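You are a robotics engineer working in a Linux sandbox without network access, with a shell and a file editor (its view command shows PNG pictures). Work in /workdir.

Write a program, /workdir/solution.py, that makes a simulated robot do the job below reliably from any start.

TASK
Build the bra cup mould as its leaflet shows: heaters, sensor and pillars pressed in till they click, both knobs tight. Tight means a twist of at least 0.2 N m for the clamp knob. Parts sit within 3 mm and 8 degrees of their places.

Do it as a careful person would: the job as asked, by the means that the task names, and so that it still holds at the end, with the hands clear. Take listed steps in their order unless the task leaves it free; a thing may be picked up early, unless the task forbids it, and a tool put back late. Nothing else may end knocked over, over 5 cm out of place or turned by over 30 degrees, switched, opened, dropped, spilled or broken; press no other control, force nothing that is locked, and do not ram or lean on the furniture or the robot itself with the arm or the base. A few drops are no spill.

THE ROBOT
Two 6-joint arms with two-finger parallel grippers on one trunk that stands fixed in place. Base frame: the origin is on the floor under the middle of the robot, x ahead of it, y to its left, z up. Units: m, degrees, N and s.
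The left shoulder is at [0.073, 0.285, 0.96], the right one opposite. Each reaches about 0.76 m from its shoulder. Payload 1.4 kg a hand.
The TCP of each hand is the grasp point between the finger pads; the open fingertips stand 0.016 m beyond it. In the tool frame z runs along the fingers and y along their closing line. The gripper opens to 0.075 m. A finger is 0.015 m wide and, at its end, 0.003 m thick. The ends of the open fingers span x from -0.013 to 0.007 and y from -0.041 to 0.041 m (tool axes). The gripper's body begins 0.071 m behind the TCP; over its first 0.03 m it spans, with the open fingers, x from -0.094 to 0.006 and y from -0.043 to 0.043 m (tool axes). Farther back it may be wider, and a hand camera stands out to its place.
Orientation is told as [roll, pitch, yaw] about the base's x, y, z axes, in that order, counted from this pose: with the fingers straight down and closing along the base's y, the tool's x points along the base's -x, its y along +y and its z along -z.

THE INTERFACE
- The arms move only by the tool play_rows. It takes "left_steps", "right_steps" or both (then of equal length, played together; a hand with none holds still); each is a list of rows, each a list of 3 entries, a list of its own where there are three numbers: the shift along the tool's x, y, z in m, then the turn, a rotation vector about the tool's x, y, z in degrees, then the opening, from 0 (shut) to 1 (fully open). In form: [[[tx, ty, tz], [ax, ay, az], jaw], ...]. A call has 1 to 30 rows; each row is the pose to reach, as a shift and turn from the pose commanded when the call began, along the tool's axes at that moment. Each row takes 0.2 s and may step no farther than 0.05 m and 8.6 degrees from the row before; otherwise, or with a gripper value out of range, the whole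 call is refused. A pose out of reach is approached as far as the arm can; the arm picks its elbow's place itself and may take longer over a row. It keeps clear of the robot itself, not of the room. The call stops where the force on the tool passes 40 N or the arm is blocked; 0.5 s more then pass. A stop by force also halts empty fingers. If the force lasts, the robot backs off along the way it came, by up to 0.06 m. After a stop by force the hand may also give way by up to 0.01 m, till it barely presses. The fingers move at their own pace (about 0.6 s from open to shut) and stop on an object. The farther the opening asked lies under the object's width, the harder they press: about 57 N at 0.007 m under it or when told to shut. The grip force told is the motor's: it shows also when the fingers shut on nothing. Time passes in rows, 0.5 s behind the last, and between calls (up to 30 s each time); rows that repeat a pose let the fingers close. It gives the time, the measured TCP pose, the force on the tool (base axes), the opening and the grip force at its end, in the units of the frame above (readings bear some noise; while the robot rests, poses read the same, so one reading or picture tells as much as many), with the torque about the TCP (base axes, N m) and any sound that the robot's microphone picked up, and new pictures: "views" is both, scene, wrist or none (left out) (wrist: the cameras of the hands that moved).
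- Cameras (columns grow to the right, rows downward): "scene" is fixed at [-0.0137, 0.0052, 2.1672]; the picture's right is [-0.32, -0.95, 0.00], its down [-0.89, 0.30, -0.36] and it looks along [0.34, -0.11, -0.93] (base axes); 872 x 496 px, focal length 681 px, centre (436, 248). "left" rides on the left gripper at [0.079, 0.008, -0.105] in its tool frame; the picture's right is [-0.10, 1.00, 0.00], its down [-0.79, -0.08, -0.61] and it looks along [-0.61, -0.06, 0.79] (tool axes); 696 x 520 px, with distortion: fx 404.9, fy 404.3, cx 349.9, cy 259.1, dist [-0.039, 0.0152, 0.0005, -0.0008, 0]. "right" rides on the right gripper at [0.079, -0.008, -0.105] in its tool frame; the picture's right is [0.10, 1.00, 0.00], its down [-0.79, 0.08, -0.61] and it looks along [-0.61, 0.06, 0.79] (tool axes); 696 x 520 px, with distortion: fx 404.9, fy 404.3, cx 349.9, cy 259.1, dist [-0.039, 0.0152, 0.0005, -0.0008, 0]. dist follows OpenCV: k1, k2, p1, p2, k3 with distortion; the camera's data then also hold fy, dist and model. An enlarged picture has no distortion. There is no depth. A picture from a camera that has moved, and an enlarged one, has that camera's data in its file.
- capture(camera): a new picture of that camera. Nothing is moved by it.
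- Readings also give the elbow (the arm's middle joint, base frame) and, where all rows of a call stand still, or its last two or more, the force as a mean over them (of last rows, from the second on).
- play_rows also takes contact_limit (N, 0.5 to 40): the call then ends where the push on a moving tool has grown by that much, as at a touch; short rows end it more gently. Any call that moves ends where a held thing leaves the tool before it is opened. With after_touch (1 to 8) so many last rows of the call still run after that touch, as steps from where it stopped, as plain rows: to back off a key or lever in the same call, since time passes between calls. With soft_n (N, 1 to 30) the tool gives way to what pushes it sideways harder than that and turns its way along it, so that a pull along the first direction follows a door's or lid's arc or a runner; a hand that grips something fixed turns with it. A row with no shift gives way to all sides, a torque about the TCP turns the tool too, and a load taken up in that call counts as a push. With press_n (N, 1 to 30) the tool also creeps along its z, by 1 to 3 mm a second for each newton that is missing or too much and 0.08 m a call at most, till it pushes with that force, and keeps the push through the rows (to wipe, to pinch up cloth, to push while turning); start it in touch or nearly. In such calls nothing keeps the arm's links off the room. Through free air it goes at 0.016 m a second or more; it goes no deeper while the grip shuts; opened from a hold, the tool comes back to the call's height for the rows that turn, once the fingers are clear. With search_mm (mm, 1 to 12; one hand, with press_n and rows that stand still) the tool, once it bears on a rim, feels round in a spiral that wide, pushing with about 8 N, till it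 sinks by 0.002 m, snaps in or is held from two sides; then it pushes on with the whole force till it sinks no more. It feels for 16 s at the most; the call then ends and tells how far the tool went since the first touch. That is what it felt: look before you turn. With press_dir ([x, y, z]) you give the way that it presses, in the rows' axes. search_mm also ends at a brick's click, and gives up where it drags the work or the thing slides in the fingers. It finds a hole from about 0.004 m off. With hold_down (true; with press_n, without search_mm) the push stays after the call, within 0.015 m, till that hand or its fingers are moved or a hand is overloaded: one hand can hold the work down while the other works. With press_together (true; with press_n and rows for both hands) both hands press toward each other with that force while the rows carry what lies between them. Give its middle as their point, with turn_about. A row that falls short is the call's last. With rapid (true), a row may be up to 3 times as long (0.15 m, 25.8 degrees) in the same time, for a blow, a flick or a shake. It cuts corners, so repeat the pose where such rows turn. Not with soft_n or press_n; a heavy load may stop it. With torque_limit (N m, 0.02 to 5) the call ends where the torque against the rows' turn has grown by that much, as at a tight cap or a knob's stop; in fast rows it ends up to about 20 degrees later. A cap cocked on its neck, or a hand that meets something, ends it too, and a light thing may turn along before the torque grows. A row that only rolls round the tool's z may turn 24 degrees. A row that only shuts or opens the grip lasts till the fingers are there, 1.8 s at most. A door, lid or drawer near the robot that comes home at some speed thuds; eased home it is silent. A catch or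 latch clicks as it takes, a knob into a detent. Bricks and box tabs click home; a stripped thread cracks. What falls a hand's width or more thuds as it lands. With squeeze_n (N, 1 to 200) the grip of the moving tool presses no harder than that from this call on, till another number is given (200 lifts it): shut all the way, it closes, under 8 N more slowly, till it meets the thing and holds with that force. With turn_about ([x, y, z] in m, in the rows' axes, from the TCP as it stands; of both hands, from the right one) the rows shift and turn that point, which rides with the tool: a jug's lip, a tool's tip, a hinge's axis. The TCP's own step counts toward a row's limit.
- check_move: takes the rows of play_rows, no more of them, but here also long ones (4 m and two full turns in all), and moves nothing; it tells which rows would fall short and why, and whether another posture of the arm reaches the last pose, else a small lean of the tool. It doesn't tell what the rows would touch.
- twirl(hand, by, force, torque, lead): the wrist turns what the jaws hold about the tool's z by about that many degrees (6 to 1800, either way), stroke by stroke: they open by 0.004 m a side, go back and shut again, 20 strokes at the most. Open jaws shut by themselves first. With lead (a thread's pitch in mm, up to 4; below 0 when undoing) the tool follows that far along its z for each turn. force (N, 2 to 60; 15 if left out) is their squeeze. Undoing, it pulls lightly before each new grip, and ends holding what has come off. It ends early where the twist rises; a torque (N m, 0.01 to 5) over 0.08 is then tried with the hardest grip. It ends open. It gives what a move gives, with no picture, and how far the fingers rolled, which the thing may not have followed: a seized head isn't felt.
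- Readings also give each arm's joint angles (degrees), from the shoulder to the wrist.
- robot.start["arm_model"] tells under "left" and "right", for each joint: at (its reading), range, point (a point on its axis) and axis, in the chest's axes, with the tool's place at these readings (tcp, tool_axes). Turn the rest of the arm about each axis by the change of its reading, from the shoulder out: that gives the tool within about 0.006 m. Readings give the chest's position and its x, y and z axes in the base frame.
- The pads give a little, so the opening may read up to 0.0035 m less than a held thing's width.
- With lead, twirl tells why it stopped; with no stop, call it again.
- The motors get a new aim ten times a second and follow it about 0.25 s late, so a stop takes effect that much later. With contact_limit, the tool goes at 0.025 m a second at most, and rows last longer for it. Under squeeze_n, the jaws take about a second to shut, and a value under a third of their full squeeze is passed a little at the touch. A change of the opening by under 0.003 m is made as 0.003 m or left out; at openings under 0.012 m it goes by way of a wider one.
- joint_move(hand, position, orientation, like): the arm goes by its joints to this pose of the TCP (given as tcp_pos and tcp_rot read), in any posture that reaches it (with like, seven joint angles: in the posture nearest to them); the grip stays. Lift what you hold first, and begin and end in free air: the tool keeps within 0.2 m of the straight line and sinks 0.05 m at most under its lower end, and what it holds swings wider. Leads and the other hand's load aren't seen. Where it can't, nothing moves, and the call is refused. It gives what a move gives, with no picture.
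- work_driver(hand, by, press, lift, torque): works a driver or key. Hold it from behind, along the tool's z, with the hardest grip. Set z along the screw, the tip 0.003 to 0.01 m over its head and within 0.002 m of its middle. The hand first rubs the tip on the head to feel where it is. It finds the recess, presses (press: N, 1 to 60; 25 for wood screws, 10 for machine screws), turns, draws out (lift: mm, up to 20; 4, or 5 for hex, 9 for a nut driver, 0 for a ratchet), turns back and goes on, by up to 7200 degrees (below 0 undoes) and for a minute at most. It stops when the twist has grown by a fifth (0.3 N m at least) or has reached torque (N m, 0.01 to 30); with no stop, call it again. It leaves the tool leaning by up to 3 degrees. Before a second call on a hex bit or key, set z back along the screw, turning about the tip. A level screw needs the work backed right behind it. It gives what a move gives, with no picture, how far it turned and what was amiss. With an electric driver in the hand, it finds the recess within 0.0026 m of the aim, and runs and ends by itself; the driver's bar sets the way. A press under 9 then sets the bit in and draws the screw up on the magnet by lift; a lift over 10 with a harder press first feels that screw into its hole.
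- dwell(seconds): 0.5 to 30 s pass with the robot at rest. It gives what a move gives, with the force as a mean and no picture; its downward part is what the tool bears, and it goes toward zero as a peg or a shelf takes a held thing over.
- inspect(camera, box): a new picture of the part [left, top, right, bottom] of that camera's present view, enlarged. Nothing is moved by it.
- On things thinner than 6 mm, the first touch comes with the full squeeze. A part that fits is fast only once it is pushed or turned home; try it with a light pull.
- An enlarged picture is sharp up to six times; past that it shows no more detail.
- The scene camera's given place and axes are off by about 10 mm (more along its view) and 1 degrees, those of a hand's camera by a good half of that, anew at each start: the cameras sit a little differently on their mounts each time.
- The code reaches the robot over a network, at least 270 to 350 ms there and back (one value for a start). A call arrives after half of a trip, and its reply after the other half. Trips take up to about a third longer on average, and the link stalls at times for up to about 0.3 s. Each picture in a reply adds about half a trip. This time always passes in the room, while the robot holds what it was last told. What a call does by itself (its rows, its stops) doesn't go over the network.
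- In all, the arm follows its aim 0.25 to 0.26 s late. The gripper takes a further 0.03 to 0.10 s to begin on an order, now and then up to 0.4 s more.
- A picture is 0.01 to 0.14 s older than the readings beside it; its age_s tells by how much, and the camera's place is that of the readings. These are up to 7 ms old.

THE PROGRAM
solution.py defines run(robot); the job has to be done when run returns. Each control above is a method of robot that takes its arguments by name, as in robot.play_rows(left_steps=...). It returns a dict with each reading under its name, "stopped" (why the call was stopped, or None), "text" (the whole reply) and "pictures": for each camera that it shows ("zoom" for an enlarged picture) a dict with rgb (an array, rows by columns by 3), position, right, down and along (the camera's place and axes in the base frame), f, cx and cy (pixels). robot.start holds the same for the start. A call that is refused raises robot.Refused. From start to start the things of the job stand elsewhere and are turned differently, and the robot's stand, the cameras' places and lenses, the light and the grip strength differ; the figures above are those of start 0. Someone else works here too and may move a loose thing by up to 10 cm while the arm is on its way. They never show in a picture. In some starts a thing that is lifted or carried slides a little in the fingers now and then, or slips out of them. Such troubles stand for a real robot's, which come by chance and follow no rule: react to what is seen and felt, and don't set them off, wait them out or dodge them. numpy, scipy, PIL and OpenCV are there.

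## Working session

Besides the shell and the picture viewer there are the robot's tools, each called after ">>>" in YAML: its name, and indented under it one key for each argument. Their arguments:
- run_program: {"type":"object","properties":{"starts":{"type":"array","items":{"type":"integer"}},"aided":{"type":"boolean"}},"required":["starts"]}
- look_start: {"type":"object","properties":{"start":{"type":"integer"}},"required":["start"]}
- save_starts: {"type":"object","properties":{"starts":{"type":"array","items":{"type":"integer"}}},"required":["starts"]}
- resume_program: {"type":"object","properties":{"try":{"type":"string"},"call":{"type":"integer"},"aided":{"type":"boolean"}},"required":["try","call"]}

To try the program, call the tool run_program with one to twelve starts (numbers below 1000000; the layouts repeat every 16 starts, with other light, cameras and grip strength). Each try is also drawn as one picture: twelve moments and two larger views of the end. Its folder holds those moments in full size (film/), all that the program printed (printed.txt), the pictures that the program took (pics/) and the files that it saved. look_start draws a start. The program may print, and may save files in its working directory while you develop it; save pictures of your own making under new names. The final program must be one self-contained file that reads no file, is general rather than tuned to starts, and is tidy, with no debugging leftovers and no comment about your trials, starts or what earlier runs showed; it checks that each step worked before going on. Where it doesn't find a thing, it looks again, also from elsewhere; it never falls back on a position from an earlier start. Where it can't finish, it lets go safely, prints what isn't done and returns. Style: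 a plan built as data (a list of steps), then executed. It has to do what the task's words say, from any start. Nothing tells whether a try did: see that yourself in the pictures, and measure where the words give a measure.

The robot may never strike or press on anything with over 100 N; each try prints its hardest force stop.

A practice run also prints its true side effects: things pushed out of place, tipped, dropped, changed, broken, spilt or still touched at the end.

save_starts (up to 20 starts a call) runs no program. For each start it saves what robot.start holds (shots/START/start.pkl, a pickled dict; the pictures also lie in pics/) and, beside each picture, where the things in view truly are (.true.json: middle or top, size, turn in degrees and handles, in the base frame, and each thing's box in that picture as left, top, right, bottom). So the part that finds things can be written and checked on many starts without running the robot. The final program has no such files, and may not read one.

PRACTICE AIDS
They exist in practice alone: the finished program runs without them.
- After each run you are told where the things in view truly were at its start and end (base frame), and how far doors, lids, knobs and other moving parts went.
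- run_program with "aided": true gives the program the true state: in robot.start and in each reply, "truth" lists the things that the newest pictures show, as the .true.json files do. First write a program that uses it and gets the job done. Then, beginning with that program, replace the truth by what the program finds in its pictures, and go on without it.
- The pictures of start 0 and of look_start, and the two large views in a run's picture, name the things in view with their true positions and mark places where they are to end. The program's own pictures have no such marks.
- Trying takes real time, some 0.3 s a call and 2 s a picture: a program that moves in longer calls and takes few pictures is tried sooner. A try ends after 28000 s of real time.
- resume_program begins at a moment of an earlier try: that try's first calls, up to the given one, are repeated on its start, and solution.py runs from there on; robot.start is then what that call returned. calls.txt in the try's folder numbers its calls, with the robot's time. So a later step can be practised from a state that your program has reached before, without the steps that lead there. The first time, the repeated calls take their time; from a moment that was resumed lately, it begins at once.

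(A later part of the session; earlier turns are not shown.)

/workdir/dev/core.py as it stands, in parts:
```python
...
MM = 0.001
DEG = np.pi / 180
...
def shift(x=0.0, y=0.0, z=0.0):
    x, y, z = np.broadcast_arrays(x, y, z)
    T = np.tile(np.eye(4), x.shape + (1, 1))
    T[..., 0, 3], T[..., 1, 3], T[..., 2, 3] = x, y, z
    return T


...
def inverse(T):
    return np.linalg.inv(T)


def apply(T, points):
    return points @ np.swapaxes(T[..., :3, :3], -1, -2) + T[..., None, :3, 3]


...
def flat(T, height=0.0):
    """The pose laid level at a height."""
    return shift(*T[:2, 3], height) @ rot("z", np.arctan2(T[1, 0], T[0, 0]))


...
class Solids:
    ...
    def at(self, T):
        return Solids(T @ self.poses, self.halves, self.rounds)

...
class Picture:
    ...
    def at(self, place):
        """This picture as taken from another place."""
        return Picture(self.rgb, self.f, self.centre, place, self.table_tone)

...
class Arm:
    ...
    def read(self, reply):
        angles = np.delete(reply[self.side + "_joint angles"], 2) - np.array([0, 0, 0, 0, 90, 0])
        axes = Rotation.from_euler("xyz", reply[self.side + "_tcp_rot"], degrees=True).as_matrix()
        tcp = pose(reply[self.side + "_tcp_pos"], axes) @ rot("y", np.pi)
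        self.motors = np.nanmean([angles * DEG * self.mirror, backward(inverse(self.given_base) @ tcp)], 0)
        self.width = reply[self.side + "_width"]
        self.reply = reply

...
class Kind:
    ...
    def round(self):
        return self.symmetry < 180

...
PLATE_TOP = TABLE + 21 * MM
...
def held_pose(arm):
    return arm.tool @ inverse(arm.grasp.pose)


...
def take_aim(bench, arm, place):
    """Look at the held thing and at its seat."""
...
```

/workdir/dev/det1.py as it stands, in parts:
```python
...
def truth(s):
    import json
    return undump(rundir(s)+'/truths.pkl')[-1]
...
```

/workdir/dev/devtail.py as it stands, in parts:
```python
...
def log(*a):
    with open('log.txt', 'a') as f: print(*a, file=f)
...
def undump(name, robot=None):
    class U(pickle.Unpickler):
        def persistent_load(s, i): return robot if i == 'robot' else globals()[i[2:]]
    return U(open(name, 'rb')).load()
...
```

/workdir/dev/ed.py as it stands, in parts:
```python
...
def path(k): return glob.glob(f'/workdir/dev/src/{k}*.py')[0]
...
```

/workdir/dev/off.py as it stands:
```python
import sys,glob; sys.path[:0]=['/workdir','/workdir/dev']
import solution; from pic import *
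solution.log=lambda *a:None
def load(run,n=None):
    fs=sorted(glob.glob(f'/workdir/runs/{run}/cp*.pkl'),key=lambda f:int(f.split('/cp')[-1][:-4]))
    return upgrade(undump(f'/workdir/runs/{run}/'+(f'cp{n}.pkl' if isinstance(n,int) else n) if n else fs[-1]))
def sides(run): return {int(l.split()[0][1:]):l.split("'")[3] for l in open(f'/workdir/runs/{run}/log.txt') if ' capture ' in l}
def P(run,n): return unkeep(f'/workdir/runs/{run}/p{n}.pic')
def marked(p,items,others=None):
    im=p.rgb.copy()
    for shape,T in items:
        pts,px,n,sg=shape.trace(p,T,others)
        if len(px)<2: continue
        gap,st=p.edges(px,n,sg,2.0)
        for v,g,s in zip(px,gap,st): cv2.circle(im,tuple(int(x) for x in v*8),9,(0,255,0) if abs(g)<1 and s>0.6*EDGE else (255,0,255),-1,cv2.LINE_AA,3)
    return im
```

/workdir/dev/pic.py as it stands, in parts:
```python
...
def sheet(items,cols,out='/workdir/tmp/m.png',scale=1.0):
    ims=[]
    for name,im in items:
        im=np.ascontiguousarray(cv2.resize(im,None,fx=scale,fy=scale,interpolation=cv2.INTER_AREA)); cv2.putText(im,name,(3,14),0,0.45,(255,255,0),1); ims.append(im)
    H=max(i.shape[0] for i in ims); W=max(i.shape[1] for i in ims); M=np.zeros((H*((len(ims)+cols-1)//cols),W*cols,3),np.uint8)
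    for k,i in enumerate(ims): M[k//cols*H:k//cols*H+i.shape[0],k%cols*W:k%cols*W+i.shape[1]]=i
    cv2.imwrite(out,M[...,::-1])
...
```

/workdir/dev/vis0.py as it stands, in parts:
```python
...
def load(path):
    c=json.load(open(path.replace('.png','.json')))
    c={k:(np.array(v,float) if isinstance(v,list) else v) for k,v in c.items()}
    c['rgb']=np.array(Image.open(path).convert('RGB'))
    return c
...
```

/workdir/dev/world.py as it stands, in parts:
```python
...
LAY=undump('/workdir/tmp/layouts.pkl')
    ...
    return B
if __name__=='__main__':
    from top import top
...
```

```bash
cd /workdir; for s in 1 3 5 7; do echo == $s; python3 dev/sum.py 047_start$s | sed 's/ | sits spring \(0\.[0-9]\{0,2\}\)[0-9]*/ s\1/g; s/the pillar is not where it was/PNW/g; s/no grasp takes a pillar to its place/NOG/g' | cut -c1-190; done
```

```text
== 1

#129 heater r tilt25 H0.89 put0.1 
#147 heater l tilt32 h0.93 H0.82 pecks 0 p18 p24 put2.0 snap
#172 heater r tilt0 H0.68 put1.1 
#186 heater r tilt32 h0.85 H0.74 pecks 3 p18 p24 put-0.5 snap
#214 heater l tilt25 H0.84 put-0.3 
#228 heater l tilt45 h0.74 H0.84(3mm,1d) pecks 1 p18 p24 put0.9 snap
#255 heater r tilt22 put1.1 
#269 heater r tilt53 h0.81 H0.87(3mm,2d) pecks 3 h0.8 H0.83(1mm,3d) pecks 4 p18 p24 put0.3 snap
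#300 sensor r tilt0 H0.67(3mm,6d) put-0.5 
#316 sensor r tilt53 h0.8 H0.78 pecks 0 p18 put0.8 snap !!333 PNW  !!360 PNW  !!367 PNW  !!384 PNW 
#396 spring r tilt15 H0.84 put-0.7  !!410 no grasp takes the pillar to its place  !!411 NOG  !!412 NOG 
#419 die l tilt10 h0.42 H0.61(6mm,5d) pecks 3 h0.79(3mm) H0.82(3mm,2d) pecks 4 put-1.5  | sits die 0.96 182 -0.2 0.4 -2.1 0.
#450 die l tilt31 h0.73 H0.8(3mm,9d) pecks 0 put-2.1  | sits die 0.95 189 -0. 0.3 -2.1 0.2
#471 spring l tilt30 h0.5(3mm) H0.73(3mm,15d) pecks 0 put6.5  s0.0 s0.0 s0.0 s0.0 !!491 the spring is not in its seat 
#523 spring l tilt40 h0.64 H0.59(3mm,3d) pecks 0 put6.0  s0.0 s0.0 s0.0 s0.0 !!542 the spring is not in its seat 
#624 spring r tilt15 H0.71 put1.9 
#642 spring l tilt30 h0.65 H0.6 pecks 0 put4.9  s0.0 s0.0 s0.0 s0.0 !!662 the spring is not in its seat  !!738 no grasp takes the spring to its place  !!739 the spring does not get to its pl
#752 frame l tilt30 h0.0 H0.54(3mm,0d) pecks 0 put7.3  | sits frame 0.91 479 -1.3 1.1 -1.5 
#777 knob r tilt36 h0.66 H0.67 pecks 0 put0.9  | sits knob 0.77 132 1.3 1.1 1.7 1.2
== 3
 | stray heater 720. -450. 748. 
#120 heater r tilt46 !!121 the fingers missed the heater  | stray heater 729. -448. 748. 
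#137 heater r tilt47 put1.6 
#158 heater l tilt45 h0.95 H0.8 pecks 0 p18 p24 put2.0 snap
#184 heater r tilt32 h0.89 H0.79(3mm,1d) pecks 3 h0.89 H0.78 pecks 6 p18 p24 put-0.9 snap !!214 the heater is not where it was 
#226 heater r tilt25 H0.69 put1.4 
#243 heater l tilt45 h0.85 H1.0 pecks 3 h0.86 H1.0 pecks 5 p18 p24 p28 put-1.2 snap
#280 heater r tilt32 put4.2 
#297 heater r tilt53 h0.85(4mm) H0.73 pecks 0 p18 p24 p28 put3.8  | sits heater 0.96 47 -0.6 0.3 6.6 1 p16 p24 p30 | pressed heater snap 0.3 0. 1. -0.3
#330 sensor r tilt0 H0.71 put-0.2 
#346 sensor r tilt53 h0.8 H0.74 pecks 2 p18 p24 put0.3 snap
#372 pillar r tilt30 h0.93 H0.7 pecks 0 p18 p24 put-1.8 snap !!390 PNW  !!397 PNW  !!416 PNW  !!425 NOG  !!426 NOG  !!427 NOG  !!428 NOG 
#439 die l tilt10 h0.86(4mm) H0.81(3mm,5d) pecks 0 put-1.8  | sits die 0.97 181 -0.2 0.4 -2.1 0.
#461 die r tilt10 h0.68 H0.75(4mm,8d) pecks 0 put-1.7  | sits die 0.97 185 -0.3 -0.2 -1.1 0
#480 spring r tilt30 h0.58 H0.71(2mm,10d) pecks 0 put-0.5  | sits spring 1.0
#501 spring r tilt0 h0.73 H0.96(1mm,3d) pecks 0 put2.7  s0.0 s0.0 s0.0 s0.0 !!521 the spring is not in its seat 
#541 spring r tilt0 h0.77 H0.9(2mm,3d) pecks 0 put4.0  s0.05 s0.0 s0.0 s0.0 !!560 the spring is not in its seat 
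#576 spring r tilt50 h0.61 H0.61(2mm,4d) pecks 0 put3.6  s0.0 s0.0 s0.0 s0.0 !!595 the spring is not in its seat 
#676 spring r tilt5 put1.4 
#691 spring l tilt45 h0.61 H0.7(4mm,1d) pecks 0 put3.8  s0.0 s0.0 s0.0 s0.0 !!710 the spring is not in its seat 
#789 spring l tilt53 h0.68 H0.63(2mm,5d) pecks 0 put2.8  s0.0 s0.0 s0.03 s0.0 !!809 the spring is not in its seat  !!892 the spring is not where it was 
#956 spring l tilt45 h0.63 H0.67(4mm,8d) pecks 0 put-17.3  s0.0 s0.0 s0.0 s0.0 !!976 the spring is not in its seat 
#989 frame l tilt41 h0.0 H0.54(3mm,1d) pecks 1 put7.2  | sits frame 0.9 365 -2.6 1.6 6.7 0. | sits frame 0.91 386 -1.6 1.3 6.5 0 | sits frame 0.83 407 -1. 0.4 5.1 0. | sits frame 0.9 406 -1.
#1066 knob r tilt20 h0.59(4mm) H0.7(4mm,2d) pecks 0 put-0.8  | sits knob 0.1 123 1.1 -1.6 -1.5 0. | sits knob 0.12 103 0.4 -0. 1.7 0.1 | sits knob 0.28 77 1.6 0.6 1.5 0.4 | sits knob 0.21 78
== 5

#125 heater r tilt53 h0.16 H1.0 pecks 1 p18 p24 put-1.3 snap
#148 heater r tilt0 H0.68 put0.4 
#163 heater r tilt53 h0.88 H0.82 pecks 0 p18 p24 p28 put1.0  | sits heater 0.98 49 -0.4 -0.7 4. 1 p16 p24 p30 | pressed heater snap -0.8 0.7 -0.1 
#198 heater r tilt0 H0.76 put0.5 
#213 heater r tilt32 h0.8 H0.8 pecks 1 p18 p24 put0.1 snap
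#237 heater r tilt25 H0.66 put-0.1 
#252 heater r tilt32 h0.83 H0.77 pecks 0 p18 p24 put0.1 snap
#278 sensor r tilt0 H0.69 put1.7 
#294 sensor r tilt53 h0.74 H0.76 pecks 3 h0.74 H0.77(1mm,3d) pecks 8 h0.77 H0.75 pecks 14 h0.76 H0.74 pecks 19 !!341 the sensor does not find its seat  H1.0 h0.67 H0.8 pecks 3 h0.67 H1.0 pec
#371 sensor r tilt0 h0.79 H0.73 pecks 3 h0.8 H0.71 pecks 4 put-0.7 snap
#398 pillar r tilt15 h0.86 H0.68 pecks 3 h0.85 H0.71(3mm,3d) pecks 5 p18 p24 put-1.0 snap !!426 PNW  !!440 PNW 
#463 pillar r tilt15 h0.86 H0.81 pecks 3 h0.88 H0.83 pecks 6 put-2.1 snap !!487 NOG  !!488 NOG  !!489 NOG  !!490 NOG  !!491 NOG  !!492 NOG  !!493 NOG 
#501 die r tilt10 h0.74 H0.79(6mm,4d) pecks 0 put-3.2  | sits die 0.96 186 -0.4 -0.3 -1.9 0
#521 die r tilt48 h0.66 H0.45(6mm,13d) pecks 1 put-1.6  | sits die 0.6 240 -0.8 -1.1 -0.8 0.
#545 spring r tilt30 h0.6 H0.72 pecks 0 put0.4  s0.90
#566 spring r tilt15 h0.6 H0.68(2mm,5d) pecks 0 put4.5  | sits spring 1.0
#586 spring r tilt0 h0.82 H0.77(3mm,5d) pecks 0 put3.2  s0.0 s0.0 s0.0 s0.0 !!605 the spring is not in its seat 
#622 spring r tilt40 h0.58 H0.68 pecks 0 put-13.9  s0.0 s0.0 s0.0 s0.0 !!643 the spring is not in its seat 
#664 spring r tilt6 put-0.2 
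#678 spring r tilt53 h0.67 H1.0 pecks 0 put4.1  s0.0 s0.0 s0.0 s0.0 !!698 the spring is not in its seat 
#774 spring r tilt0 H0.71 put0.8 
#792 spring r tilt53 h0.68 H0.96 pecks 0 put2.2  s0.0 s0.0 s0.0 s0.0 !!813 the spring is not in its seat 
#829 spring r tilt25 H0.59 put1.5 
#845 spring r tilt32 h0.57 H0.55(2mm,19d) !!851 an not be brought to its place as it is held  H0.59 H0.73 put0.9 
#866 spring r tilt0 H0.37 put0.3 
#882 spring r tilt32 h0.6 H0.57 pecks 0 put-14.6  s0.04 s0.0 s0.0 s0.0 !!902 the spring is not in its seat 
#914 spring r tilt0 h0.78 H0.63(4mm,2d) pecks 0 put4.2  s0.01 s0.0 s0.0 s0.0 !!933 the spring is not in its seat 
#947 frame l tilt23 H0.88 put10.4 
#966 frame r tilt51 !!968 in row 5 (right hand): the arm was blocked;   H0.88(3mm,0d) !!971 in row 3 (right hand): the arm was blocked;   H0.83 !!974 in row 3 (right hand): the arm was block
#992 frame r tilt10 h0.0 H0.62 pecks 0 put0.8  | sits frame 0.87 394 -1.1 0.8 -0.1 
#1014 knob r tilt10 h0.71 H0.75 pecks 3 h0.73 H0.77 pecks 4 put-0.1  | sits knob 0.9 126 1.8 0.5 -1.8 1.3
== 7
 | stray knob 552. -196. 750. 
#149 knob r tilt20 H0.94 put2.0 
#168 heater l tilt53 h0.55 H0.67(4mm,1d) pecks 3 h0.72 H0.79(3mm,2d) pecks 4 p18 p24 p28 put4.7  | sits heater 0.64 50 0.7 0.2 4.9 0. p16 p24 p30 | pressed heater snap 1.7 -1.9 -1.4 
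#216 heater r tilt53 h0.85 H0.67(4mm,0d) !!222 an not be brought to its place as it is held  H1.0 H0.83 put1.2 
#237 heater r tilt53 h0.91 H0.73(1mm,4d) h0.82 H0.98(3mm,6d) pecks 0 put5.2 
#261 heater r tilt0 h0.99 H0.7 pecks 0 p18 p24 put-0.1 snap
#281 heater r tilt0 H0.62 put-0.7  !!293 the left arm finds no free way  !!296 the left arm finds no free way  !!299 the left arm finds no free way  !!302 the left arm finds no free way  !!3
#315 heater l tilt53 h0.62 H0.82(7mm,5d) pecks 3 h0.59 H0.72 pecks 8 h0.57 H0.78 pecks 14 h0.57 H0.8 pecks 19 !!364 the heater does not find its seat  H1.0 H1.0 put-0.7 
#459 heater r tilt24 put0.7 
#474 heater r tilt32 h0.84 H0.85(3mm,4d) pecks 0 p18 p24 p28 put1.0 snap !!491 the right arm was stopped: out of reach 
#503 sensor r tilt23 put1.1 
#517 sensor r tilt53 h0.77 H0.64(4mm,2d) pecks 3 h0.78 H0.7 pecks 4 p18 p24 put1.2 snap
#550 pillar r tilt30 h0.83 H0.74 pecks 0 p18 put-2.8 snap !!567 PNW  !!586 PNW  !!646 PNW 
#660 pillar r tilt15 h0.78 H0.6 pecks 0 p18 p24 p28 put-2.3 snap !!675 NOG  !!676 NOG  !!677 NOG  !!678 NOG  !!679 NOG  !!680 NOG  !!681 NOG 
#690 die l tilt10 h0.58 H0.74(4mm,10d) pecks 0 put-2.4  | sits die 0.91 184 -0.3 0.4 -1.6 0.
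#712 die r tilt14 h0.65 H0.68(3mm,5d) pecks 0 put-0.6  | sits die 1.0 180 -0.3 -0.2 -1.3 0.
#732 spring l tilt15 h0.74 H0.78 pecks 0 put0.6  | sits spring 1.0
#754 spring r tilt0 h0.71 H1.0(1mm,5d) pecks 1 put2.4  | sits spring 1.0
#776 spring r tilt15 h0.58 H0.64(1mm,8d) pecks 0 put2.8  s0.0 s0.10 s0.0 s0.0 !!795 the spring is not in its seat 
#808 spring r tilt0 h0.85 H0.66(4mm,6d) pecks 0 put5.5  s0.28 s0.23 s0.46
#833 spring r tilt30 h0.58(3mm) H0.63(1mm,9d) pecks 0 put-10.0  s0.0 s0.0 s0.0 s0.0 !!854 the spring is not in its seat 
#866 spring r tilt0 h0.53 H0.89(0mm,4d) pecks 0 put5.1  | sits spring 1.0
#887 frame l tilt31 h0.0 H0.52 pecks 3 put8.0  | sits frame 0.77 406 -1.2 0.1 5.3 0 | sits frame 0.83 378 -1.4 -0.1 2.8 
#916 knob r tilt10 h0.34 H0.64(3mm,1d) pecks 2 put-0.5  | sits knob 0.88 128 1.9 0.7 -1.5 0.
```

```bash
cd /workdir; for s in 8 10 13; do echo == $s; python3 dev/sum.py 047_start$s | sed 's/ | sits spring \(0\.[0-9]\{0,2\}\)[0-9]*/ s\1/g; s/the pillar is not where it was/PNW/g; s/no grasp takes a pillar to its place/NOG/g' | cut -c1-190; done; grep -h "^watch" runs/047_start*/log.txt | awk '{print $2,$3}' | sort | uniq -c | awk '{n[$2]+=$1; if($3<0.4)b[$2]+=$1} END{for(k in n)print k,n[k],b[k]}'
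```

```text
== 8
 | stray heater 620. -146. 748.  h0.62 !!111 PNW  | stray heater 693. -184. 748. 
#127 heater r tilt39 !!130 (right hand): the held thing left the tool;   | stray heater 620. -146. 748.  h0.7(4mm) !!139 PNW  | stray heater 620. -146. 748.  !!146 the heater is not where it
#160 heater r tilt0 H0.53 put1.7 
#179 heater l tilt53 h0.93 H0.77(3mm,2d) pecks 0 p18 p24 p28 put2.5  | sits heater 0.73 76 0.6 0.1 1.9 1. p16 p24 p30 | pressed heater snap -1.4 -1.7 -1.3
#220 heater r tilt0 H0.67 put0.1 
#237 heater r tilt32 h0.78 H0.75 pecks 0 p18 p24 put1.8 snap
#261 heater r tilt55 put2.1 
#279 heater l tilt53 h0.86 H0.76(4mm,4d) h0.85 H0.71 pecks 3 h0.86 H0.75 pecks 5 p18 p24 put0.6 snap !!308 no grasp takes a heater to its place  !!309 no grasp takes a heater to its place  !
#324 sensor l tilt53 h0.74 H0.78(4mm,2d) pecks 0 p18 p24 put0.2 snap
#350 pillar r tilt29 !!351 the fingers missed the pillar  !!369 PNW  h0.66 !!394 PNW  h0.67 h0.65 !!421 PNW  !!426 NOG  !!427 NOG  !!428 NOG 
#440 die l tilt19 h0.88 H0.73(4mm,8d) pecks 0 put-1.9  | sits die 0.93 189 -0.4 -0. -2.6 0.
#461 die l tilt21 h0.98 H0.75(3mm,11d) h0.99 H0.71 pecks 0 put-1.6  | sits die 0.9 193 -0.2 -0.5 -2.5 0.
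#485 spring l tilt15 h0.66 H0.79(3mm,7d) h0.71 H0.81 pecks 0 put4.9  s0.33 s0.25 s0.33 s0.39 !!508 the spring is not in its seat 
#521 spring l tilt15 h0.58 H0.79(3mm,12d) h0.69 H0.77(4mm,3d) pecks 0 put3.2  s0.0 s0.0 s0.12 s0.32 !!543 the spring is not in its seat 
#628 spring l tilt15 h0.41 H0.74(1mm,7d) h0.71 H0.73 pecks 0 put23.8  s0.07 s0.17 s0.08 s0.17 !!650 the spring is not in its seat 
== 10
 | stray heater 416. -379. 748. 
#119 heater r tilt23 put4.6 
#137 heater r tilt0 H0.77(4mm,7d) put2.4 
#154 heater r tilt53 h0.75 H0.95 pecks 1 p18 p24 put-3.6 snap
#182 heater r tilt45 h0.61 H0.77 pecks 0 put0.1 
#202 heater r tilt0 h0.88 H0.64 pecks 0 p18 p24 put-0.3 snap
#224 heater r tilt0 H0.31 put0.7 
#241 heater l tilt53 h0.68 H0.79 pecks 1 p18 p24 put0.1 snap
#267 heater r tilt31 put0.9 
#282 heater r tilt53 h0.82 H0.71 pecks 3 h0.7 H0.8 pecks 8 h0.72 H0.74 pecks 14 h0.72 H0.76 pecks 19 !!329 the heater does not find its seat  H1.0 h0.63 H0.86 pecks 0 put0.7 
#349 heater r tilt0 h0.75 H0.67 pecks 0 p18 p24 p28 put-1.3 snap
#371 sensor r tilt53 H0.76 put2.1 
#386 sensor r tilt0 H0.57 put1.2 
#400 sensor r tilt53 h0.77 H0.78 pecks 3 h0.78 H0.8(4mm,8d) pecks 8 h0.78 H0.8(1mm,10d) pecks 11 p18 p24 p28 put-0.2 snap
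#447 pillar r tilt30 h0.87 H0.56 pecks 1 p18 p24 put-3.1 snap !!464 PNW  !!500 PNW  !!508 PNW 
#524 pillar r tilt15 h0.63 H0.81 pecks 0 p18 p24 p28 put-2.7 snap !!539 the rack can not be shifted out of the way  !!540 the rack can not be shifted out of the way  !!541 the rack can not b
#555 die l tilt10 h0.62 H0.77(6mm,10d) pecks 0 put-3.7  | sits die 0.94 182 -0.2 0.6 -1.6 0.
#575 die l tilt20 h0.73 H0.68(9mm,11d) pecks 0 put-3.0  | sits die 0.99 192 -0.2 0.7 -1.1 0.
#600 spring r tilt30 h0.62 H0.79 pecks 0 put2.7  s0.89
#621 spring r tilt15 h0.71 H0.87(2mm,8d) pecks 0 put3.5  | sits spring 1.0
#642 spring r tilt15 h0.62 H0.64(1mm,12d) pecks 0 put3.3  s0.48
#663 spring r tilt40 h0.56 H0.63 pecks 0 put-11.7  s0.0 s0.0 s0.0 s0.0 !!682 the spring is not in its seat 
#694 spring r tilt0 h0.6 H0.92(0mm,3d) pecks 0 put4.8  s0.94
#715 frame l tilt31 !!717  (left hand): the held thing left the tool;  
#729 frame l tilt30 h0.0 H0.55 pecks 0 put1.6  | sits frame 0.89 402 -1.7 -0.3 0.3 
#754 knob r tilt20 h0.66 H0.7 pecks 3 h0.65 H0.72 pecks 7 put2.7  | sits knob 0.82 124 1.7 1.8 0.2 1.4
== 13

#116 heater r tilt0 !!117 the fingers missed the heater 
#133 heater r tilt25 H1.0 put1.0 
#149 heater r tilt53 h0.91 H1.0 pecks 1 p18 p24 put0.1 snap
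#173 heater r tilt25 H0.51 put1.8 
#190 heater r tilt34 h0.88 H0.71 pecks 0 p18 p24 p28 put4.0  | sits heater 0.45 74 0.2 -0. 2.2 0. | sits heater 0.99 72 -0.2 0.1 4.6 1 p16 p24 | pressed heater snap -0.5 -0.9 0.4 
#226 heater r tilt0 H0.73 put0.3 
#242 heater r tilt32 h0.81 H0.78 pecks 0 p18 p24 put0.1 snap
#266 heater r tilt53 H0.87 put1.3 
#284 heater r tilt32 h0.09 !!291 the plate is not where it was  H0.77 H0.87 put2.5  | locate plate 0.86 534 28.8 -16.1 0
#311 heater r tilt53 h0.87 H0.7 pecks 3 p18 p24 p28 put4.4  | sits heater 0.96 46 -0.2 0.5 7.2 1 | sits heater 0.87 47 -0.5 1. 5.1 1. p16 p24 p30 p36 | pressed heater 0.5 -5.2 3.8 -0.8 - !!3
#366 sensor r tilt29 !!366 the hand does not get to the sensor 
#384 sensor r tilt29 !!384 the hand does not get to the sensor 
#397 sensor r tilt29 put1.0  !!406 the sensor is not where it was 
#418 sensor r tilt53 h0.8 H0.77(1mm,3d) pecks 3 h0.78 H0.77 pecks 4 p18 p24 put1.0 snap
#453 pillar r tilt15 h0.86 H0.59(1mm,6d) pecks 3 h0.85 H0.69 pecks 4 put-0.8 snap !!478 PNW  !!493 PNW  !!506 PNW 
#532 die r tilt13 H0.94(2mm,5d) H0.95 H0.95(3mm,5d) H0.94 !!543 the die does not stay still in the hand  H0.92 H0.95(4mm,5d) H0.94 put25.1 
#567 pillar l tilt25 !!568 the fingers missed the pillar 
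#636 die l tilt8 h0.94(4mm) H0.75(8mm,7d) pecks 3 h0.84 H0.67 pecks 4 put-2.0  !!661 PNW  !!676 NOG 
#684 die l tilt10 h0.85 H0.83(2mm,14d) pecks 0 put-2.6  | sits die 0.97 186 -0.1 -0. -2.1 0. !!703 the die is not where it was 
#716 die r tilt27 !!717 the fingers missed the die 
#733 die r tilt21 !!734 the fingers missed the die 
#754 die r tilt35 h0.68 H0.73(3mm,8d) pecks 0 put-1.7  | sits die 0.88 186 -0.8 -0. -0.3 0.
#775 spring r tilt30 h0.7(4mm) H0.72(1mm,11d) pecks 2 put2.9  s0.88
#798 spring r tilt15 h0.67 H0.71(4mm,4d) pecks 0 put-1.1  s0.41
#818 spring r tilt0 h0.83 H0.95(1mm,3d) pecks 0 put3.6  s0.0 s0.08 s0.0 s0.0 !!838 the spring is not in its seat 
#878 spring r tilt0 h0.86 H0.86(4mm,3d) pecks 0 put4.3  s0.19 s0.25 s0.17 s0.12 !!898 the spring is not in its seat 
#967 spring r tilt15 h0.68 H0.85(4mm,8d) pecks 0 put4.3  s0.0 s0.0 s0.0 s0.0 !!987 the spring is not in its seat 
#1003 spring r tilt25 H0.65 put0.2 
#1020 spring l tilt45 h0.66 H0.92 pecks 0 put-16.6  s0.0 s0.0 s0.0 s0.0 !!1040 the spring is not in its seat 
#1053 spring l tilt25 H0.69 put0.5 
#1068 spring l tilt53 h0.7 H0.84(4mm,1d) pecks 0 put-17.0  s0.0 s0.0 s0.0 s0.0 !!1088 the spring is not in its seat 
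die 2 
plate 178 4
rack 2 
```

```bash
cd /workdir; cat dev/v.py; for s in 1 6 3 7; do grep -B3 -m1 "recheck pillar 0.0" runs/047_start$s/log.txt | grep capture | cut -c1-40; done; python3 - <<'E'
import sys; sys.path[:0]=['/workdir/dev']
from off import *
import re
ims=[]
for s in (1,6,3,7,5,10):
    run=f'047_start{s}'; L=open(f'runs/{run}/log.txt').read().split('\n')
    i=next(i for i,l in enumerate(L) if l.startswith('recheck pillar 0.0')); n=int(next(l for l in L[i::-1] if ' capture ' in l).split()[0][1:])
    ims.append((f'{s}:{n}',P(run,n).rgb))
sheet(ims,3,scale=0.7)
E
```

```text
import sys; sys.path[:0]=['/workdir/dev']
from off import *
run=sys.argv[1]
sheet([(n,P(run,int(n)).rgb) for n in sys.argv[3:]],3,scale=float(sys.argv[2]))
   #333 capture {'camera': 'right'}
   #379 capture {'camera': 'right'}
   #390 capture {'camera': 'right'}
   #567 capture {'camera': 'right'}
```

View /workdir/tmp/m.png

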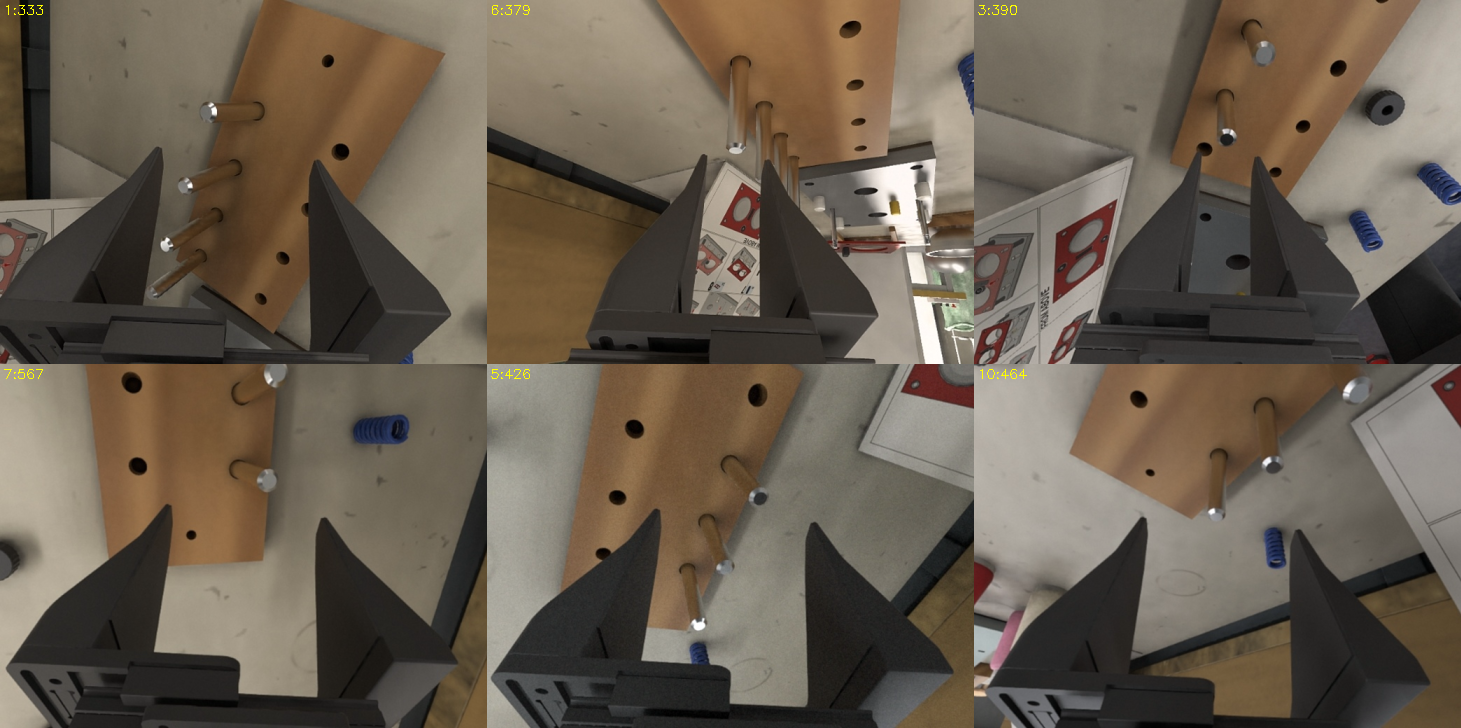

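```bash
cd /workdir; cat > dev/truth.py <<'E'
import pickle,glob,os
def truths(run):
    out={}
    f=f'/workdir/runs/{run}/truth.pkl'
    if not os.path.exists(f): return out
    with open(f,'rb') as h:
        for _ in range(100000):
            try: n,t=pickle.load(h)
            except Exception: break
            out[n]=t
    return out
E
python3 - <<'E'
import sys; sys.path[:0]=['/workdir/dev']
from truth import *
T=truths('047_start13'); n=sorted(T)[40]; print(n,T[n][:2])
for s in (1,3,5,6,7,8,10,13):
    T=truths(f'047_start{s}'); names=set()
    ly=[(n,[round(v,3) for v in t.get('middle',t.get('centre'))]) for n in T for t in T[n] if 'pillar' in t['name'] and t.get('middle',t.get('centre'))[2]<.775]
    print(s,len(ly),ly[:1],ly[-1:], {t['name'] for n in T for t in T[n]} if s==13 else '')
E
ls runs/047_start13 | grep -v "pic$\|aim\|cp\|end" ; du -sh runs; df -h /workdir | tail -1
```

```text
110 [{'name': 'die spring', 'centre': [0.342, -0.397, 0.763], 'size': [0.021, 0.02, 0.046], 'yaw': -179.0, 'tilt': 0, 'foot_top_z': [0.74, 0.786]}, {'name': 'die spring', 'centre': [0.613, -0.398, 0.763], 'size': [0.021, 0.02, 0.046], 'yaw': 108.0, 'tilt': 0, 'foot_top_z': [0.74, 0.786]}]
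1 0 [] [] 
3 0 [] [] 
5 0 [] [] 
6 0 [] [] 
7 0 [] [] 
8 0 [] [] 
10 0 [] [] 
13 0 [] [] {'die spring', 'clamp frame', 'guide pillar', 'clamp knob', 'heat sensor', 'cup die', 'heater cartridge'}
calls.txt
film
film.png
log.txt
pics
printed.txt
solution.py
truth.pkl
8.2G	runs
/dev/vda        252G  9.9G   72G  13% /
```

View /workdir/runs/047_start13/film.png

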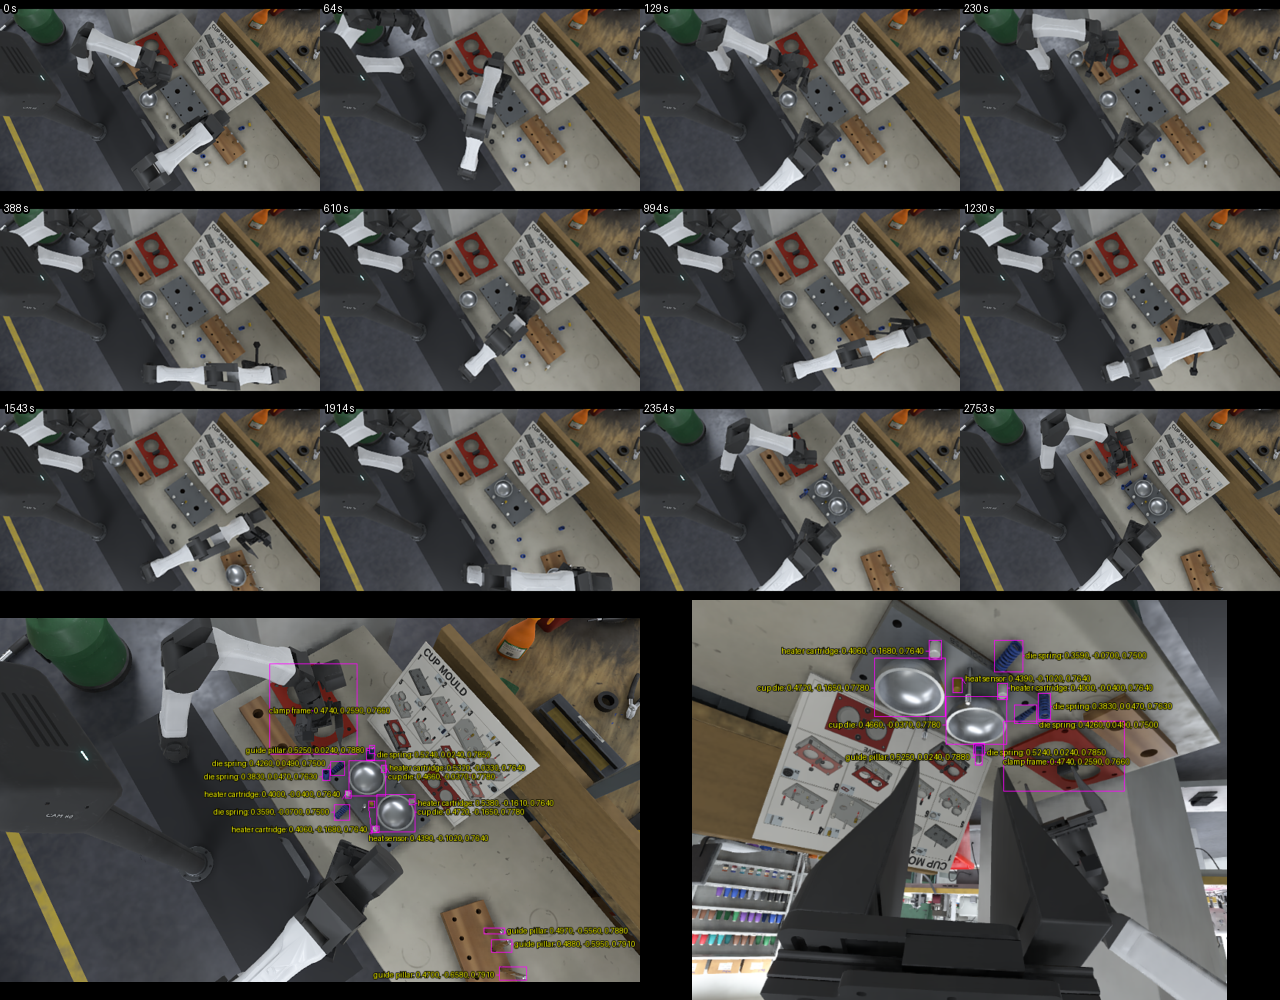

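```bash
cd /workdir; cat > dev/pk2.py <<'E'
"""peck sequences per insertion: dev/pk2.py RUN... (only those with at least 4 failed pecks unless 'all')"""
import sys,re
def nums(l): return [float(v) for v in re.findall(r'-?\d+\.?\d*',l)]
every='all' in sys.argv
for run in [a for a in sys.argv[1:] if a!='all']:
    L=open(f'/workdir/runs/{run}/log.txt').read().split('\n'); cur=None; n=0
    def flush():
        if cur and cur['k'] in('heater','sensor','pillar','knob') and (cur['n']>=4 or every and cur['n']): print(run[4:],cur['s'])
    for i,l in enumerate(L):
        if l.startswith('   #'): n=int(l.split()[0][1:]); continue
        w=l.split()
        if not w: continue
        if w[0]=='seize': flush(); cur={'k':w[1],'n':0,'s':f'#{n} {w[1]} {w[2][0]} t{w[-1]}'}
        elif cur is None: continue
        elif w[0]=='watch': v=nums(l); cur['s']+=f'\n    #{n} W{v[0]}'
        elif w[0]=='held': v=nums(l); cur['s']+=f' H{v[0]} n{v[1]:.0f} a{v[8]:.0f} ({v[2]:.1f},{v[3]:.1f},{v[4]:.1f};{v[5]:.0f},{v[6]:.0f},{v[7]:.0f})'
        elif w[0]=='peck':
            v=nums(l)
            if L[i+2].startswith('peck') and nums(L[i+2])[0]==v[0]: continue
            cur['n']+=1; cur['s']+=f' [{v[1]:.1f} {v[2]:.1f} {v[3]:.0f}]'
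    flush()
E
python3 dev/pk2.py 047_start{1,3,5,6,7}
```

```text
start1 #186 heater r t32
    #193 W0.82 H0.74 n167 a1 (-2.0,-0.1,0.7;0,-1,-0) [1.4 -3.3 0] [3.9 -2.9 -0] [-1.3 -0.5 -0] [-0.3 0.5 -12]
start1 #269 heater r t53
    #275 W0.83 H0.87 n112 a1 (2.7,-0.8,1.1;1,2,1) [1.0 0.8 0] [-0.7 -0.0 -0] [2.9 -1.3 -0] [-1.0 0.0 -0]
    #285 W0.82 H0.83 n107 a1 (-1.2,0.5,-0.8;-1,-3,-0) [0.0 0.3 -12]
start3 #184 heater r t32
    #190 W0.86 H0.79 n160 a1 (-3.3,-0.1,1.9;0,-1,-0) [1.2 1.3 -0] [2.3 -0.5 0] [-1.3 -1.6 -0] [1.7 -1.2 -0]
    #200 W0.87 H0.78 n163 a1 (0.1,-0.0,-0.3;0,0,-0) [-0.7 0.8 -1] [-0.1 2.4 -1] [2.0 0.2 -8]
start3 #243 heater l t45
    #249 W0.61 H1.0 n20 a0 (1.4,0.3,1.0;0,-0,0) [0.2 1.7 -1] [1.2 -5.3 -0] [0.0 3.0 0] [-0.6 -0.8 -1]
    #259 W0.57 H1.0 n16 a0 (0.0,0.0,0.0;0,-0,0) [-0.3 1.4 -1] [-2.3 -2.4 -8]
start5 #294 sensor r t53
    #300 W0.78 H0.76 n83 a1 (-0.1,0.4,0.3;-0,2,-0) [1.0 1.2 0] [2.7 0.4 -0] [1.2 3.0 0] [1.7 -1.5 -0]
    #310 W0.79 H0.77 n86 a1 (1.4,-0.6,0.7;1,3,0) [-0.8 -0.9 0] [-0.4 -0.7 -0] [-1.9 -0.3 -0] [1.7 1.0 -0] [-1.4 -0.1 -0]
    #321 W0.81 H0.75 n86 a1 (-0.2,-0.3,-0.1;0,-0,0) [0.6 -0.0 1] [2.6 -0.2 -1] [-1.5 -1.8 -0] [-0.4 1.2 -0] [-5.6 0.7 -0] [1.1 -1.7 -0]
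    #333 W0.81 H0.74 n86 a1 (-0.8,-0.2,-0.9;0,-2,0) [0.1 2.1 0] [-2.2 -2.9 0] [2.3 -1.5 -0] [-2.4 1.3 0] [-1.0 -3.9 -0] H1.0 n14 a0 (0.0,0.0,0.0;0,0,0) H0.8 n13 a0 (-0.2,0.1,-0.1;0,0,0) [1.3 -0.1 0] [2.1 -3.3 -0] [-0.2 -1.8 1] [0.0 -1.4 -0] H1.0 n13 a0 (0.1,0.1,0.0;0,0,0) [0.3 1.3 -16]
start5 #371 sensor r t0
    #376 W0.8 H0.73 n110 a1 (0.1,0.2,0.1;0,-1,0) [0.0 0.9 -0] [2.9 0.5 0] [-0.2 -2.3 0] [0.6 2.1 -0]
    #386 W0.79 H0.71 n109 a1 (-0.5,-0.1,-0.2;0,-1,0) [1.0 -1.6 -18]
start5 #398 pillar r t15
    #403 W0.8 H0.68 n87 a1 (2.4,-0.0,1.5;0,2,0) [-4.2 1.3 -2] [1.0 0.3 -1] [-2.2 0.8 -0] [-1.1 -0.0 0]
    #413 W0.8 H0.71 n80 a1 (-2.9,0.1,-2.9;-0,-3,-0) [0.5 -2.4 -0] [0.4 2.7 -16]
start5 #463 pillar r t15
    #469 W0.69 H0.81 n123 a1 (1.2,0.1,-1.5;0,0,0) [2.3 1.6 -1] [0.7 -1.5 0] [1.4 -3.0 -1] [0.8 -2.0 -0]
    #479 W0.68 H0.83 n123 a1 (-1.2,0.0,-0.7;-0,-1,-0) [1.3 3.1 -0] [1.2 -1.4 -1] [0.6 -2.8 -17]
start5 #1014 knob r t10
    #1019 W0.63 H0.75 n137 a1 (0.3,0.6,2.5;-0,1,0) [-0.1 -1.5 -2] [-0.9 1.7 -0] [0.0 0.4 -0] [-0.5 -1.4 -0]
    #1030 W0.62 H0.77 n170 a1 (1.4,0.1,-2.3;-0,-0,0) [1.6 -0.0 -6]
    #1041 W0.58
    #1058 W0.61
start6 #300 heater r t53
    #306 W0.72 H1.0 n16 a0 (-0.3,-0.0,-0.2;-0,0,-0) [-1.3 -0.5 -2] [0.6 0.1 -0] [1.2 0.1 -1] [-0.8 -2.6 0]
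    #316 W0.7 H1.0 n16 a0 (0.0,-0.0,0.0;-0,0,-0) [-0.1 0.4 -12]
start6 #348 sensor r t53
    #355 W0.8 H0.66 n83 a1 (-1.7,-0.2,-3.3;-0,-5,-0) [-1.3 -1.7 -0] [1.9 -0.4 0] [0.5 -1.6 -1] [1.0 -0.1 0]
    #365 W0.8 H0.75 n86 a1 (3.7,-0.8,1.2;1,2,1) [-0.3 0.9 -15]
start7 #168 heater l t53
    #175 W0.92 H0.67 n117 a1 (3.5,-0.6,3.0;0,1,-0) [-3.3 -2.2 1] [-0.4 -1.0 -0] [-2.5 -1.0 -0] [2.9 2.9 -0]
    #185 W0.93 H0.79 n103 a1 (-3.0,0.7,-0.8;0,-2,0) [1.6 0.3 -10]
start7 #315 heater l t53
    #321 W0.88 H0.82 n109 a1 (1.2,0.8,7.1;-1,5,-1) [-1.8 0.6 0] [0.3 -2.9 0] [1.6 -0.3 -0] [2.7 0.1 -0]
    #331 W0.87 H0.72 n105 a1 (-0.3,-0.0,0.2;-0,-0,-0) [1.3 -0.2 2] [1.4 0.6 -0] [1.4 -0.5 -0] [2.2 0.9 0] [-0.6 -0.9 -0]
    #342 W0.88 H0.78 n106 a1 (-0.2,-0.1,-0.0;0,-0,0) [-0.1 -1.3 1] [-1.3 2.3 0] [0.1 -1.4 -1] [0.4 1.1 -0] [-1.7 1.3 -0] [0.2 -1.8 -0]
    #354 W0.88 H0.8 n107 a1 (0.2,-0.1,0.4;0,1,0) [-0.6 1.1 0] [-0.8 -0.8 0] [2.9 -1.0 -0] [-0.3 4.2 0] [-1.7 -3.6 -6] H1.0 n19 a0 (0.0,-0.0,0.0;0,0,0) H1.0 n19 a0 (-0.1,0.0,-0.0;0,0,0)
start7 #517 sensor r t53
    #524 W0.58 H0.64 n95 a1 (3.6,-0.2,-0.0;0,2,0) [0.8 0.3 1] [0.8 -0.1 -0] [2.4 -2.9 -0] [4.3 -1.4 0]
    #534 W0.61 H0.7 n91 a1 (0.4,-0.3,-0.3;0,0,0) [0.5 1.3 -14]
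```

```bash
cd /workdir; cat dev/world.py | head -40; cat > dev/aims.py <<'E'
"""replay take_aim on stored pictures and compare with the truth: dev/aims.py RUN... [kinds]"""
import sys; sys.path[:0]=['/workdir/dev']
from world import *
from truth import truths
import os,re
NAME={'heater':'heater cartridge','sensor':'heat sensor','pillar':'guide pillar','spring':'die spring','knob':'clamp knob','die':'cup die','frame':'clamp frame'}
def plate_truth(run):
    s=int(run.split('start')[1]); return flat(LAY[s%16]['plate'],PLATE_TOP)
def replay(run,n,last):
    B=undump(f'/workdir/runs/{run}/aim{n}.pkl'); arm,place=B.aim; B.last_pictures=last; pics=[]
    class R: pass
    for a in B.arms:
        a.robot=R(); a.robot.n=n
        def look(k=n+1): p=P(run,k); pics.append(p); return p.at(p.place)
        def zoom(c,k=n+2): p=P(run,k); pics.append(p); return p.at(p.place)
        a.look,a.zoom=look,zoom
    return B,arm,place,pics
def aims(run): return sorted(int(f.split('/aim')[-1][:-4]) for f in glob.glob(f'/workdir/runs/{run}/aim*.pkl'))
def error(run,T,n,B,arm):
    kind=arm.held.kind; Pt=plate_truth(run); est=inverse(B.mould.pose)@held_pose(arm)
    c=(est@shift(z=kind.length/2))[:3,3]
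    cs=[(apply(inverse(Pt),np.array([t['centre']]))[0],t) for k in (n+1,n+2) for t in T.get(k,[]) if t['name']==NAME[kind.name]]
    if not cs: return None
    tc,t=min(cs,key=lambda x:np.linalg.norm(x[0]-c))
    return (c-tc)/MM, np.arccos(est[2,2])/DEG, t['tilt']
solution.keep=lambda *a:None; solution.note_aim=lambda *a:None
if __name__=='__main__':
    runs=[a for a in sys.argv[1:] if 'start' in a]; kinds=[a for a in sys.argv[1:] if 'start' not in a] or list(NAME)
    for run in runs:
        T=truths(run); last=load(run).last_pictures; out={}
        for n in aims(run):
            B,arm,place,pics=replay(run,n,last)
            if arm.held.kind.name not in kinds or place.host is not B.mould: continue
            logs=[]; solution.log=lambda *a: logs.append(a)
            try: take_aim(B,arm,place)
            except Exception as e: print(n,'X',e); continue
            e=error(run,T,n,B,arm); h=[l for l in logs if l[0]=='held'][0]
            if e: out.setdefault(arm.held.kind.name,[]).append(f'{n}{arm.side[0]}{"" if h[6] else "*"}({e[0][0]:.1f},{e[0][1]:.1f},{e[0][2]:.1f};{e[1]:.0f}/{e[2]})')
        for k,v in out.items(): print(run[4:],k,' '.join(v),flush=True)
E
python3 dev/aims.py 047_start{1,3,5,6,7,10} heater sensor pillar knob
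```

```text
"""offline benches from true layouts"""
import sys; sys.path[:0]=['/workdir/dev']
from off import *
import copy
LAY=undump('/workdir/tmp/layouts.pkl')
def bench_of(s,lay=None):
    L=lay or LAY[s%16]; B=load('046_start6')
    for a in B.arms:
        a.errors=a.errors*0; a.rest=watching_posture(a,L['plate'][:3,3]); a.motors=a.rest.copy(); a.command=a.rest.copy(); a.held=None; a.lost=False; a.width=a.opening=FULL_OPENING
    B.mould=Thing(PLATE,flat(L['plate'],PLATE_TOP),sure=True,done=True); B.things=[B.mould]; B.table=B.mould.pose
    B.leaflet=LEAFLET.solids.at(L['leaflet']); B.front=(inverse(flat(B.table,TABLE))@L['leaflet'])[0,3]-LEAFLET_SETBACK
    for k,T in L['things']:
        t=Thing(k,T,2.0,sure=True); B.things.append(t)
        if k is RACK: B.things+=[Thing(PILLAR,p.pose,2.0,t,sure=True) for p in B.seats(t,PILLAR)]
    B.left_end=.5; B.rack_home=B.loose(RACK)[0].pose
    for t in B.loose(FRAME)+B.loose(DIE): B.left_end=max(B.left_end,apply(inverse(B.table),skin(t.solids))[:,1].max())
    spots=np.stack(grid(np.arange(0.1,1.1,0.015),np.arange(-1.0,0.7,0.015),[TABLE]),1)
    B.spots=spots[B.on_table(spots,-0.03)&(B.leaflet.distance(spots)>0.005)]
    B.bare=np.where(B.on_table(B.spots)&(B.solids().distance(B.spots+.012*Z)>.004),1.,-1.)
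    B.chance=np.random.default_rng(s)
    return B
if __name__=='__main__':
    from top import top
    sheet([(s,top(bench_of(int(s)),k=330)[:,30:-20]) for s in sys.argv[1:]],4)
start1 heater 151l(16.0,3.5,-1.2;0/0) 191r(8.8,2.6,-1.0;1/0) 232l(16.3,10.5,-1.0;2/2) 273r(7.6,10.6,-1.0;2/1) 283r(8.3,10.4,-0.3;2/2)
start1 sensor 320r(11.9,8.0,0.0;1/1)
start3 heater 162l(3.2,-0.4,-0.3;0/0) 188r(2.9,0.5,-1.4;1/0) 198r(2.3,0.4,-1.2;1/1) 247l*(4.0,1.4,-3.1;0/1) 257l*(4.5,0.9,-2.8;1/1) 301r(2.6,1.5,-1.2;2/0)
start3 sensor 350r(3.1,1.1,-0.1;2/0)
start3 pillar 375r(4.0,-0.3,-1.5;1/1)
start5 heater 129r*(8.4,5.4,0.5;1/1) 167r(1.1,-0.0,-0.9;1/1) 217r*(2.2,0.1,-1.4;0/1) 257r(0.5,1.0,-0.7;1/0)
start5 sensor 298r(0.4,1.8,-0.7;5/0) 308r(0.8,1.7,-0.0;1/3) 319r(-0.4,2.2,-0.7;1/6) 331r(0.0,2.2,-0.7;2/7) 374r(0.9,0.6,-1.4;0/1) 384r(0.7,0.2,-1.2;1/1)
start5 pillar 401r(2.3,-1.0,-3.0;2/1) 411r(2.2,-0.1,-1.2;3/3) 467r(0.2,0.2,-1.6;1/1) 477r(0.4,0.3,-1.3;1/1)
start5 knob 1017r(3.6,1.3,-3.1;2/1) 1028r(2.0,0.4,-1.7;1/3)
start6 heater 181l(0.8,-0.2,-0.9;2/1) 228r(0.6,0.4,-0.9;1/1) 268r*(1.5,0.2,-2.8;0/0) 304r*(0.9,0.9,-2.5;0/1) 314r*(0.5,0.4,-2.9;0/1)
start6 sensor 353r(0.6,2.6,-0.1;5/1) 363r(1.3,-0.4,-1.6;5/1)
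start6 knob 855r(232.0,-100.0,111.1;0/0)
start7 heater 173l(-2.2,-1.2,-0.8;1/0) 183l(-1.2,-1.0,-1.3;2/1) 220r(-0.3,-1.1,-0.7;1/1) 241r(0.2,-2.9,-2.3;4/0) 245r(0.2,-2.7,-1.4;5/4) 264r(-0.1,-1.2,-0.7;1/1) 319l(-2.5,-3.1,-0.7;6/1) 329l(-3.2,-3.6,-0.3;0/5) 340l(-2.6,-3.2,-0.7;0/6) 352l(-2.8,-3.7,0.7;9/7) 479r(-1.8,-2.4,-0.9;2/0)
start7 sensor 522r(-1.1,-1.4,-0.4;2/1) 532r(-2.1,-2.1,-0.1;0/2)
start7 pillar 553r*(-1.7,-1.8,-2.2;0/0) 663r(0.7,-6.9,-5.2;8/0)
start10 heater 158r*(2.0,-2.9,-5.5;1/1) 206r(2.3,-2.2,-0.6;2/0) 245l(1.5,-2.5,-1.4;1/0) 286r(2.3,-1.6,-0.7;3/1) 296r(1.4,-1.1,-0.4;1/3) 307r(2.0,-1.6,-0.2;0/2) 319r(1.6,-1.7,-0.8;0/2) 352r(2.0,-2.6,-1.4;0/1)
start10 sensor 404r(0.9,-2.0,-0.6;2/1) 414r(0.9,-1.3,-0.2;1/3) 425r(2.5,-3.4,-1.9;9/3)
start10 pillar 450r(1.7,-2.1,-1.3;0/0) 527r(1.9,-3.5,-2.0;0/0)
start10 knob 757r(235.9,154.4,107.1;1/0) 767r(229.7,161.6,112.2;0/0)
```

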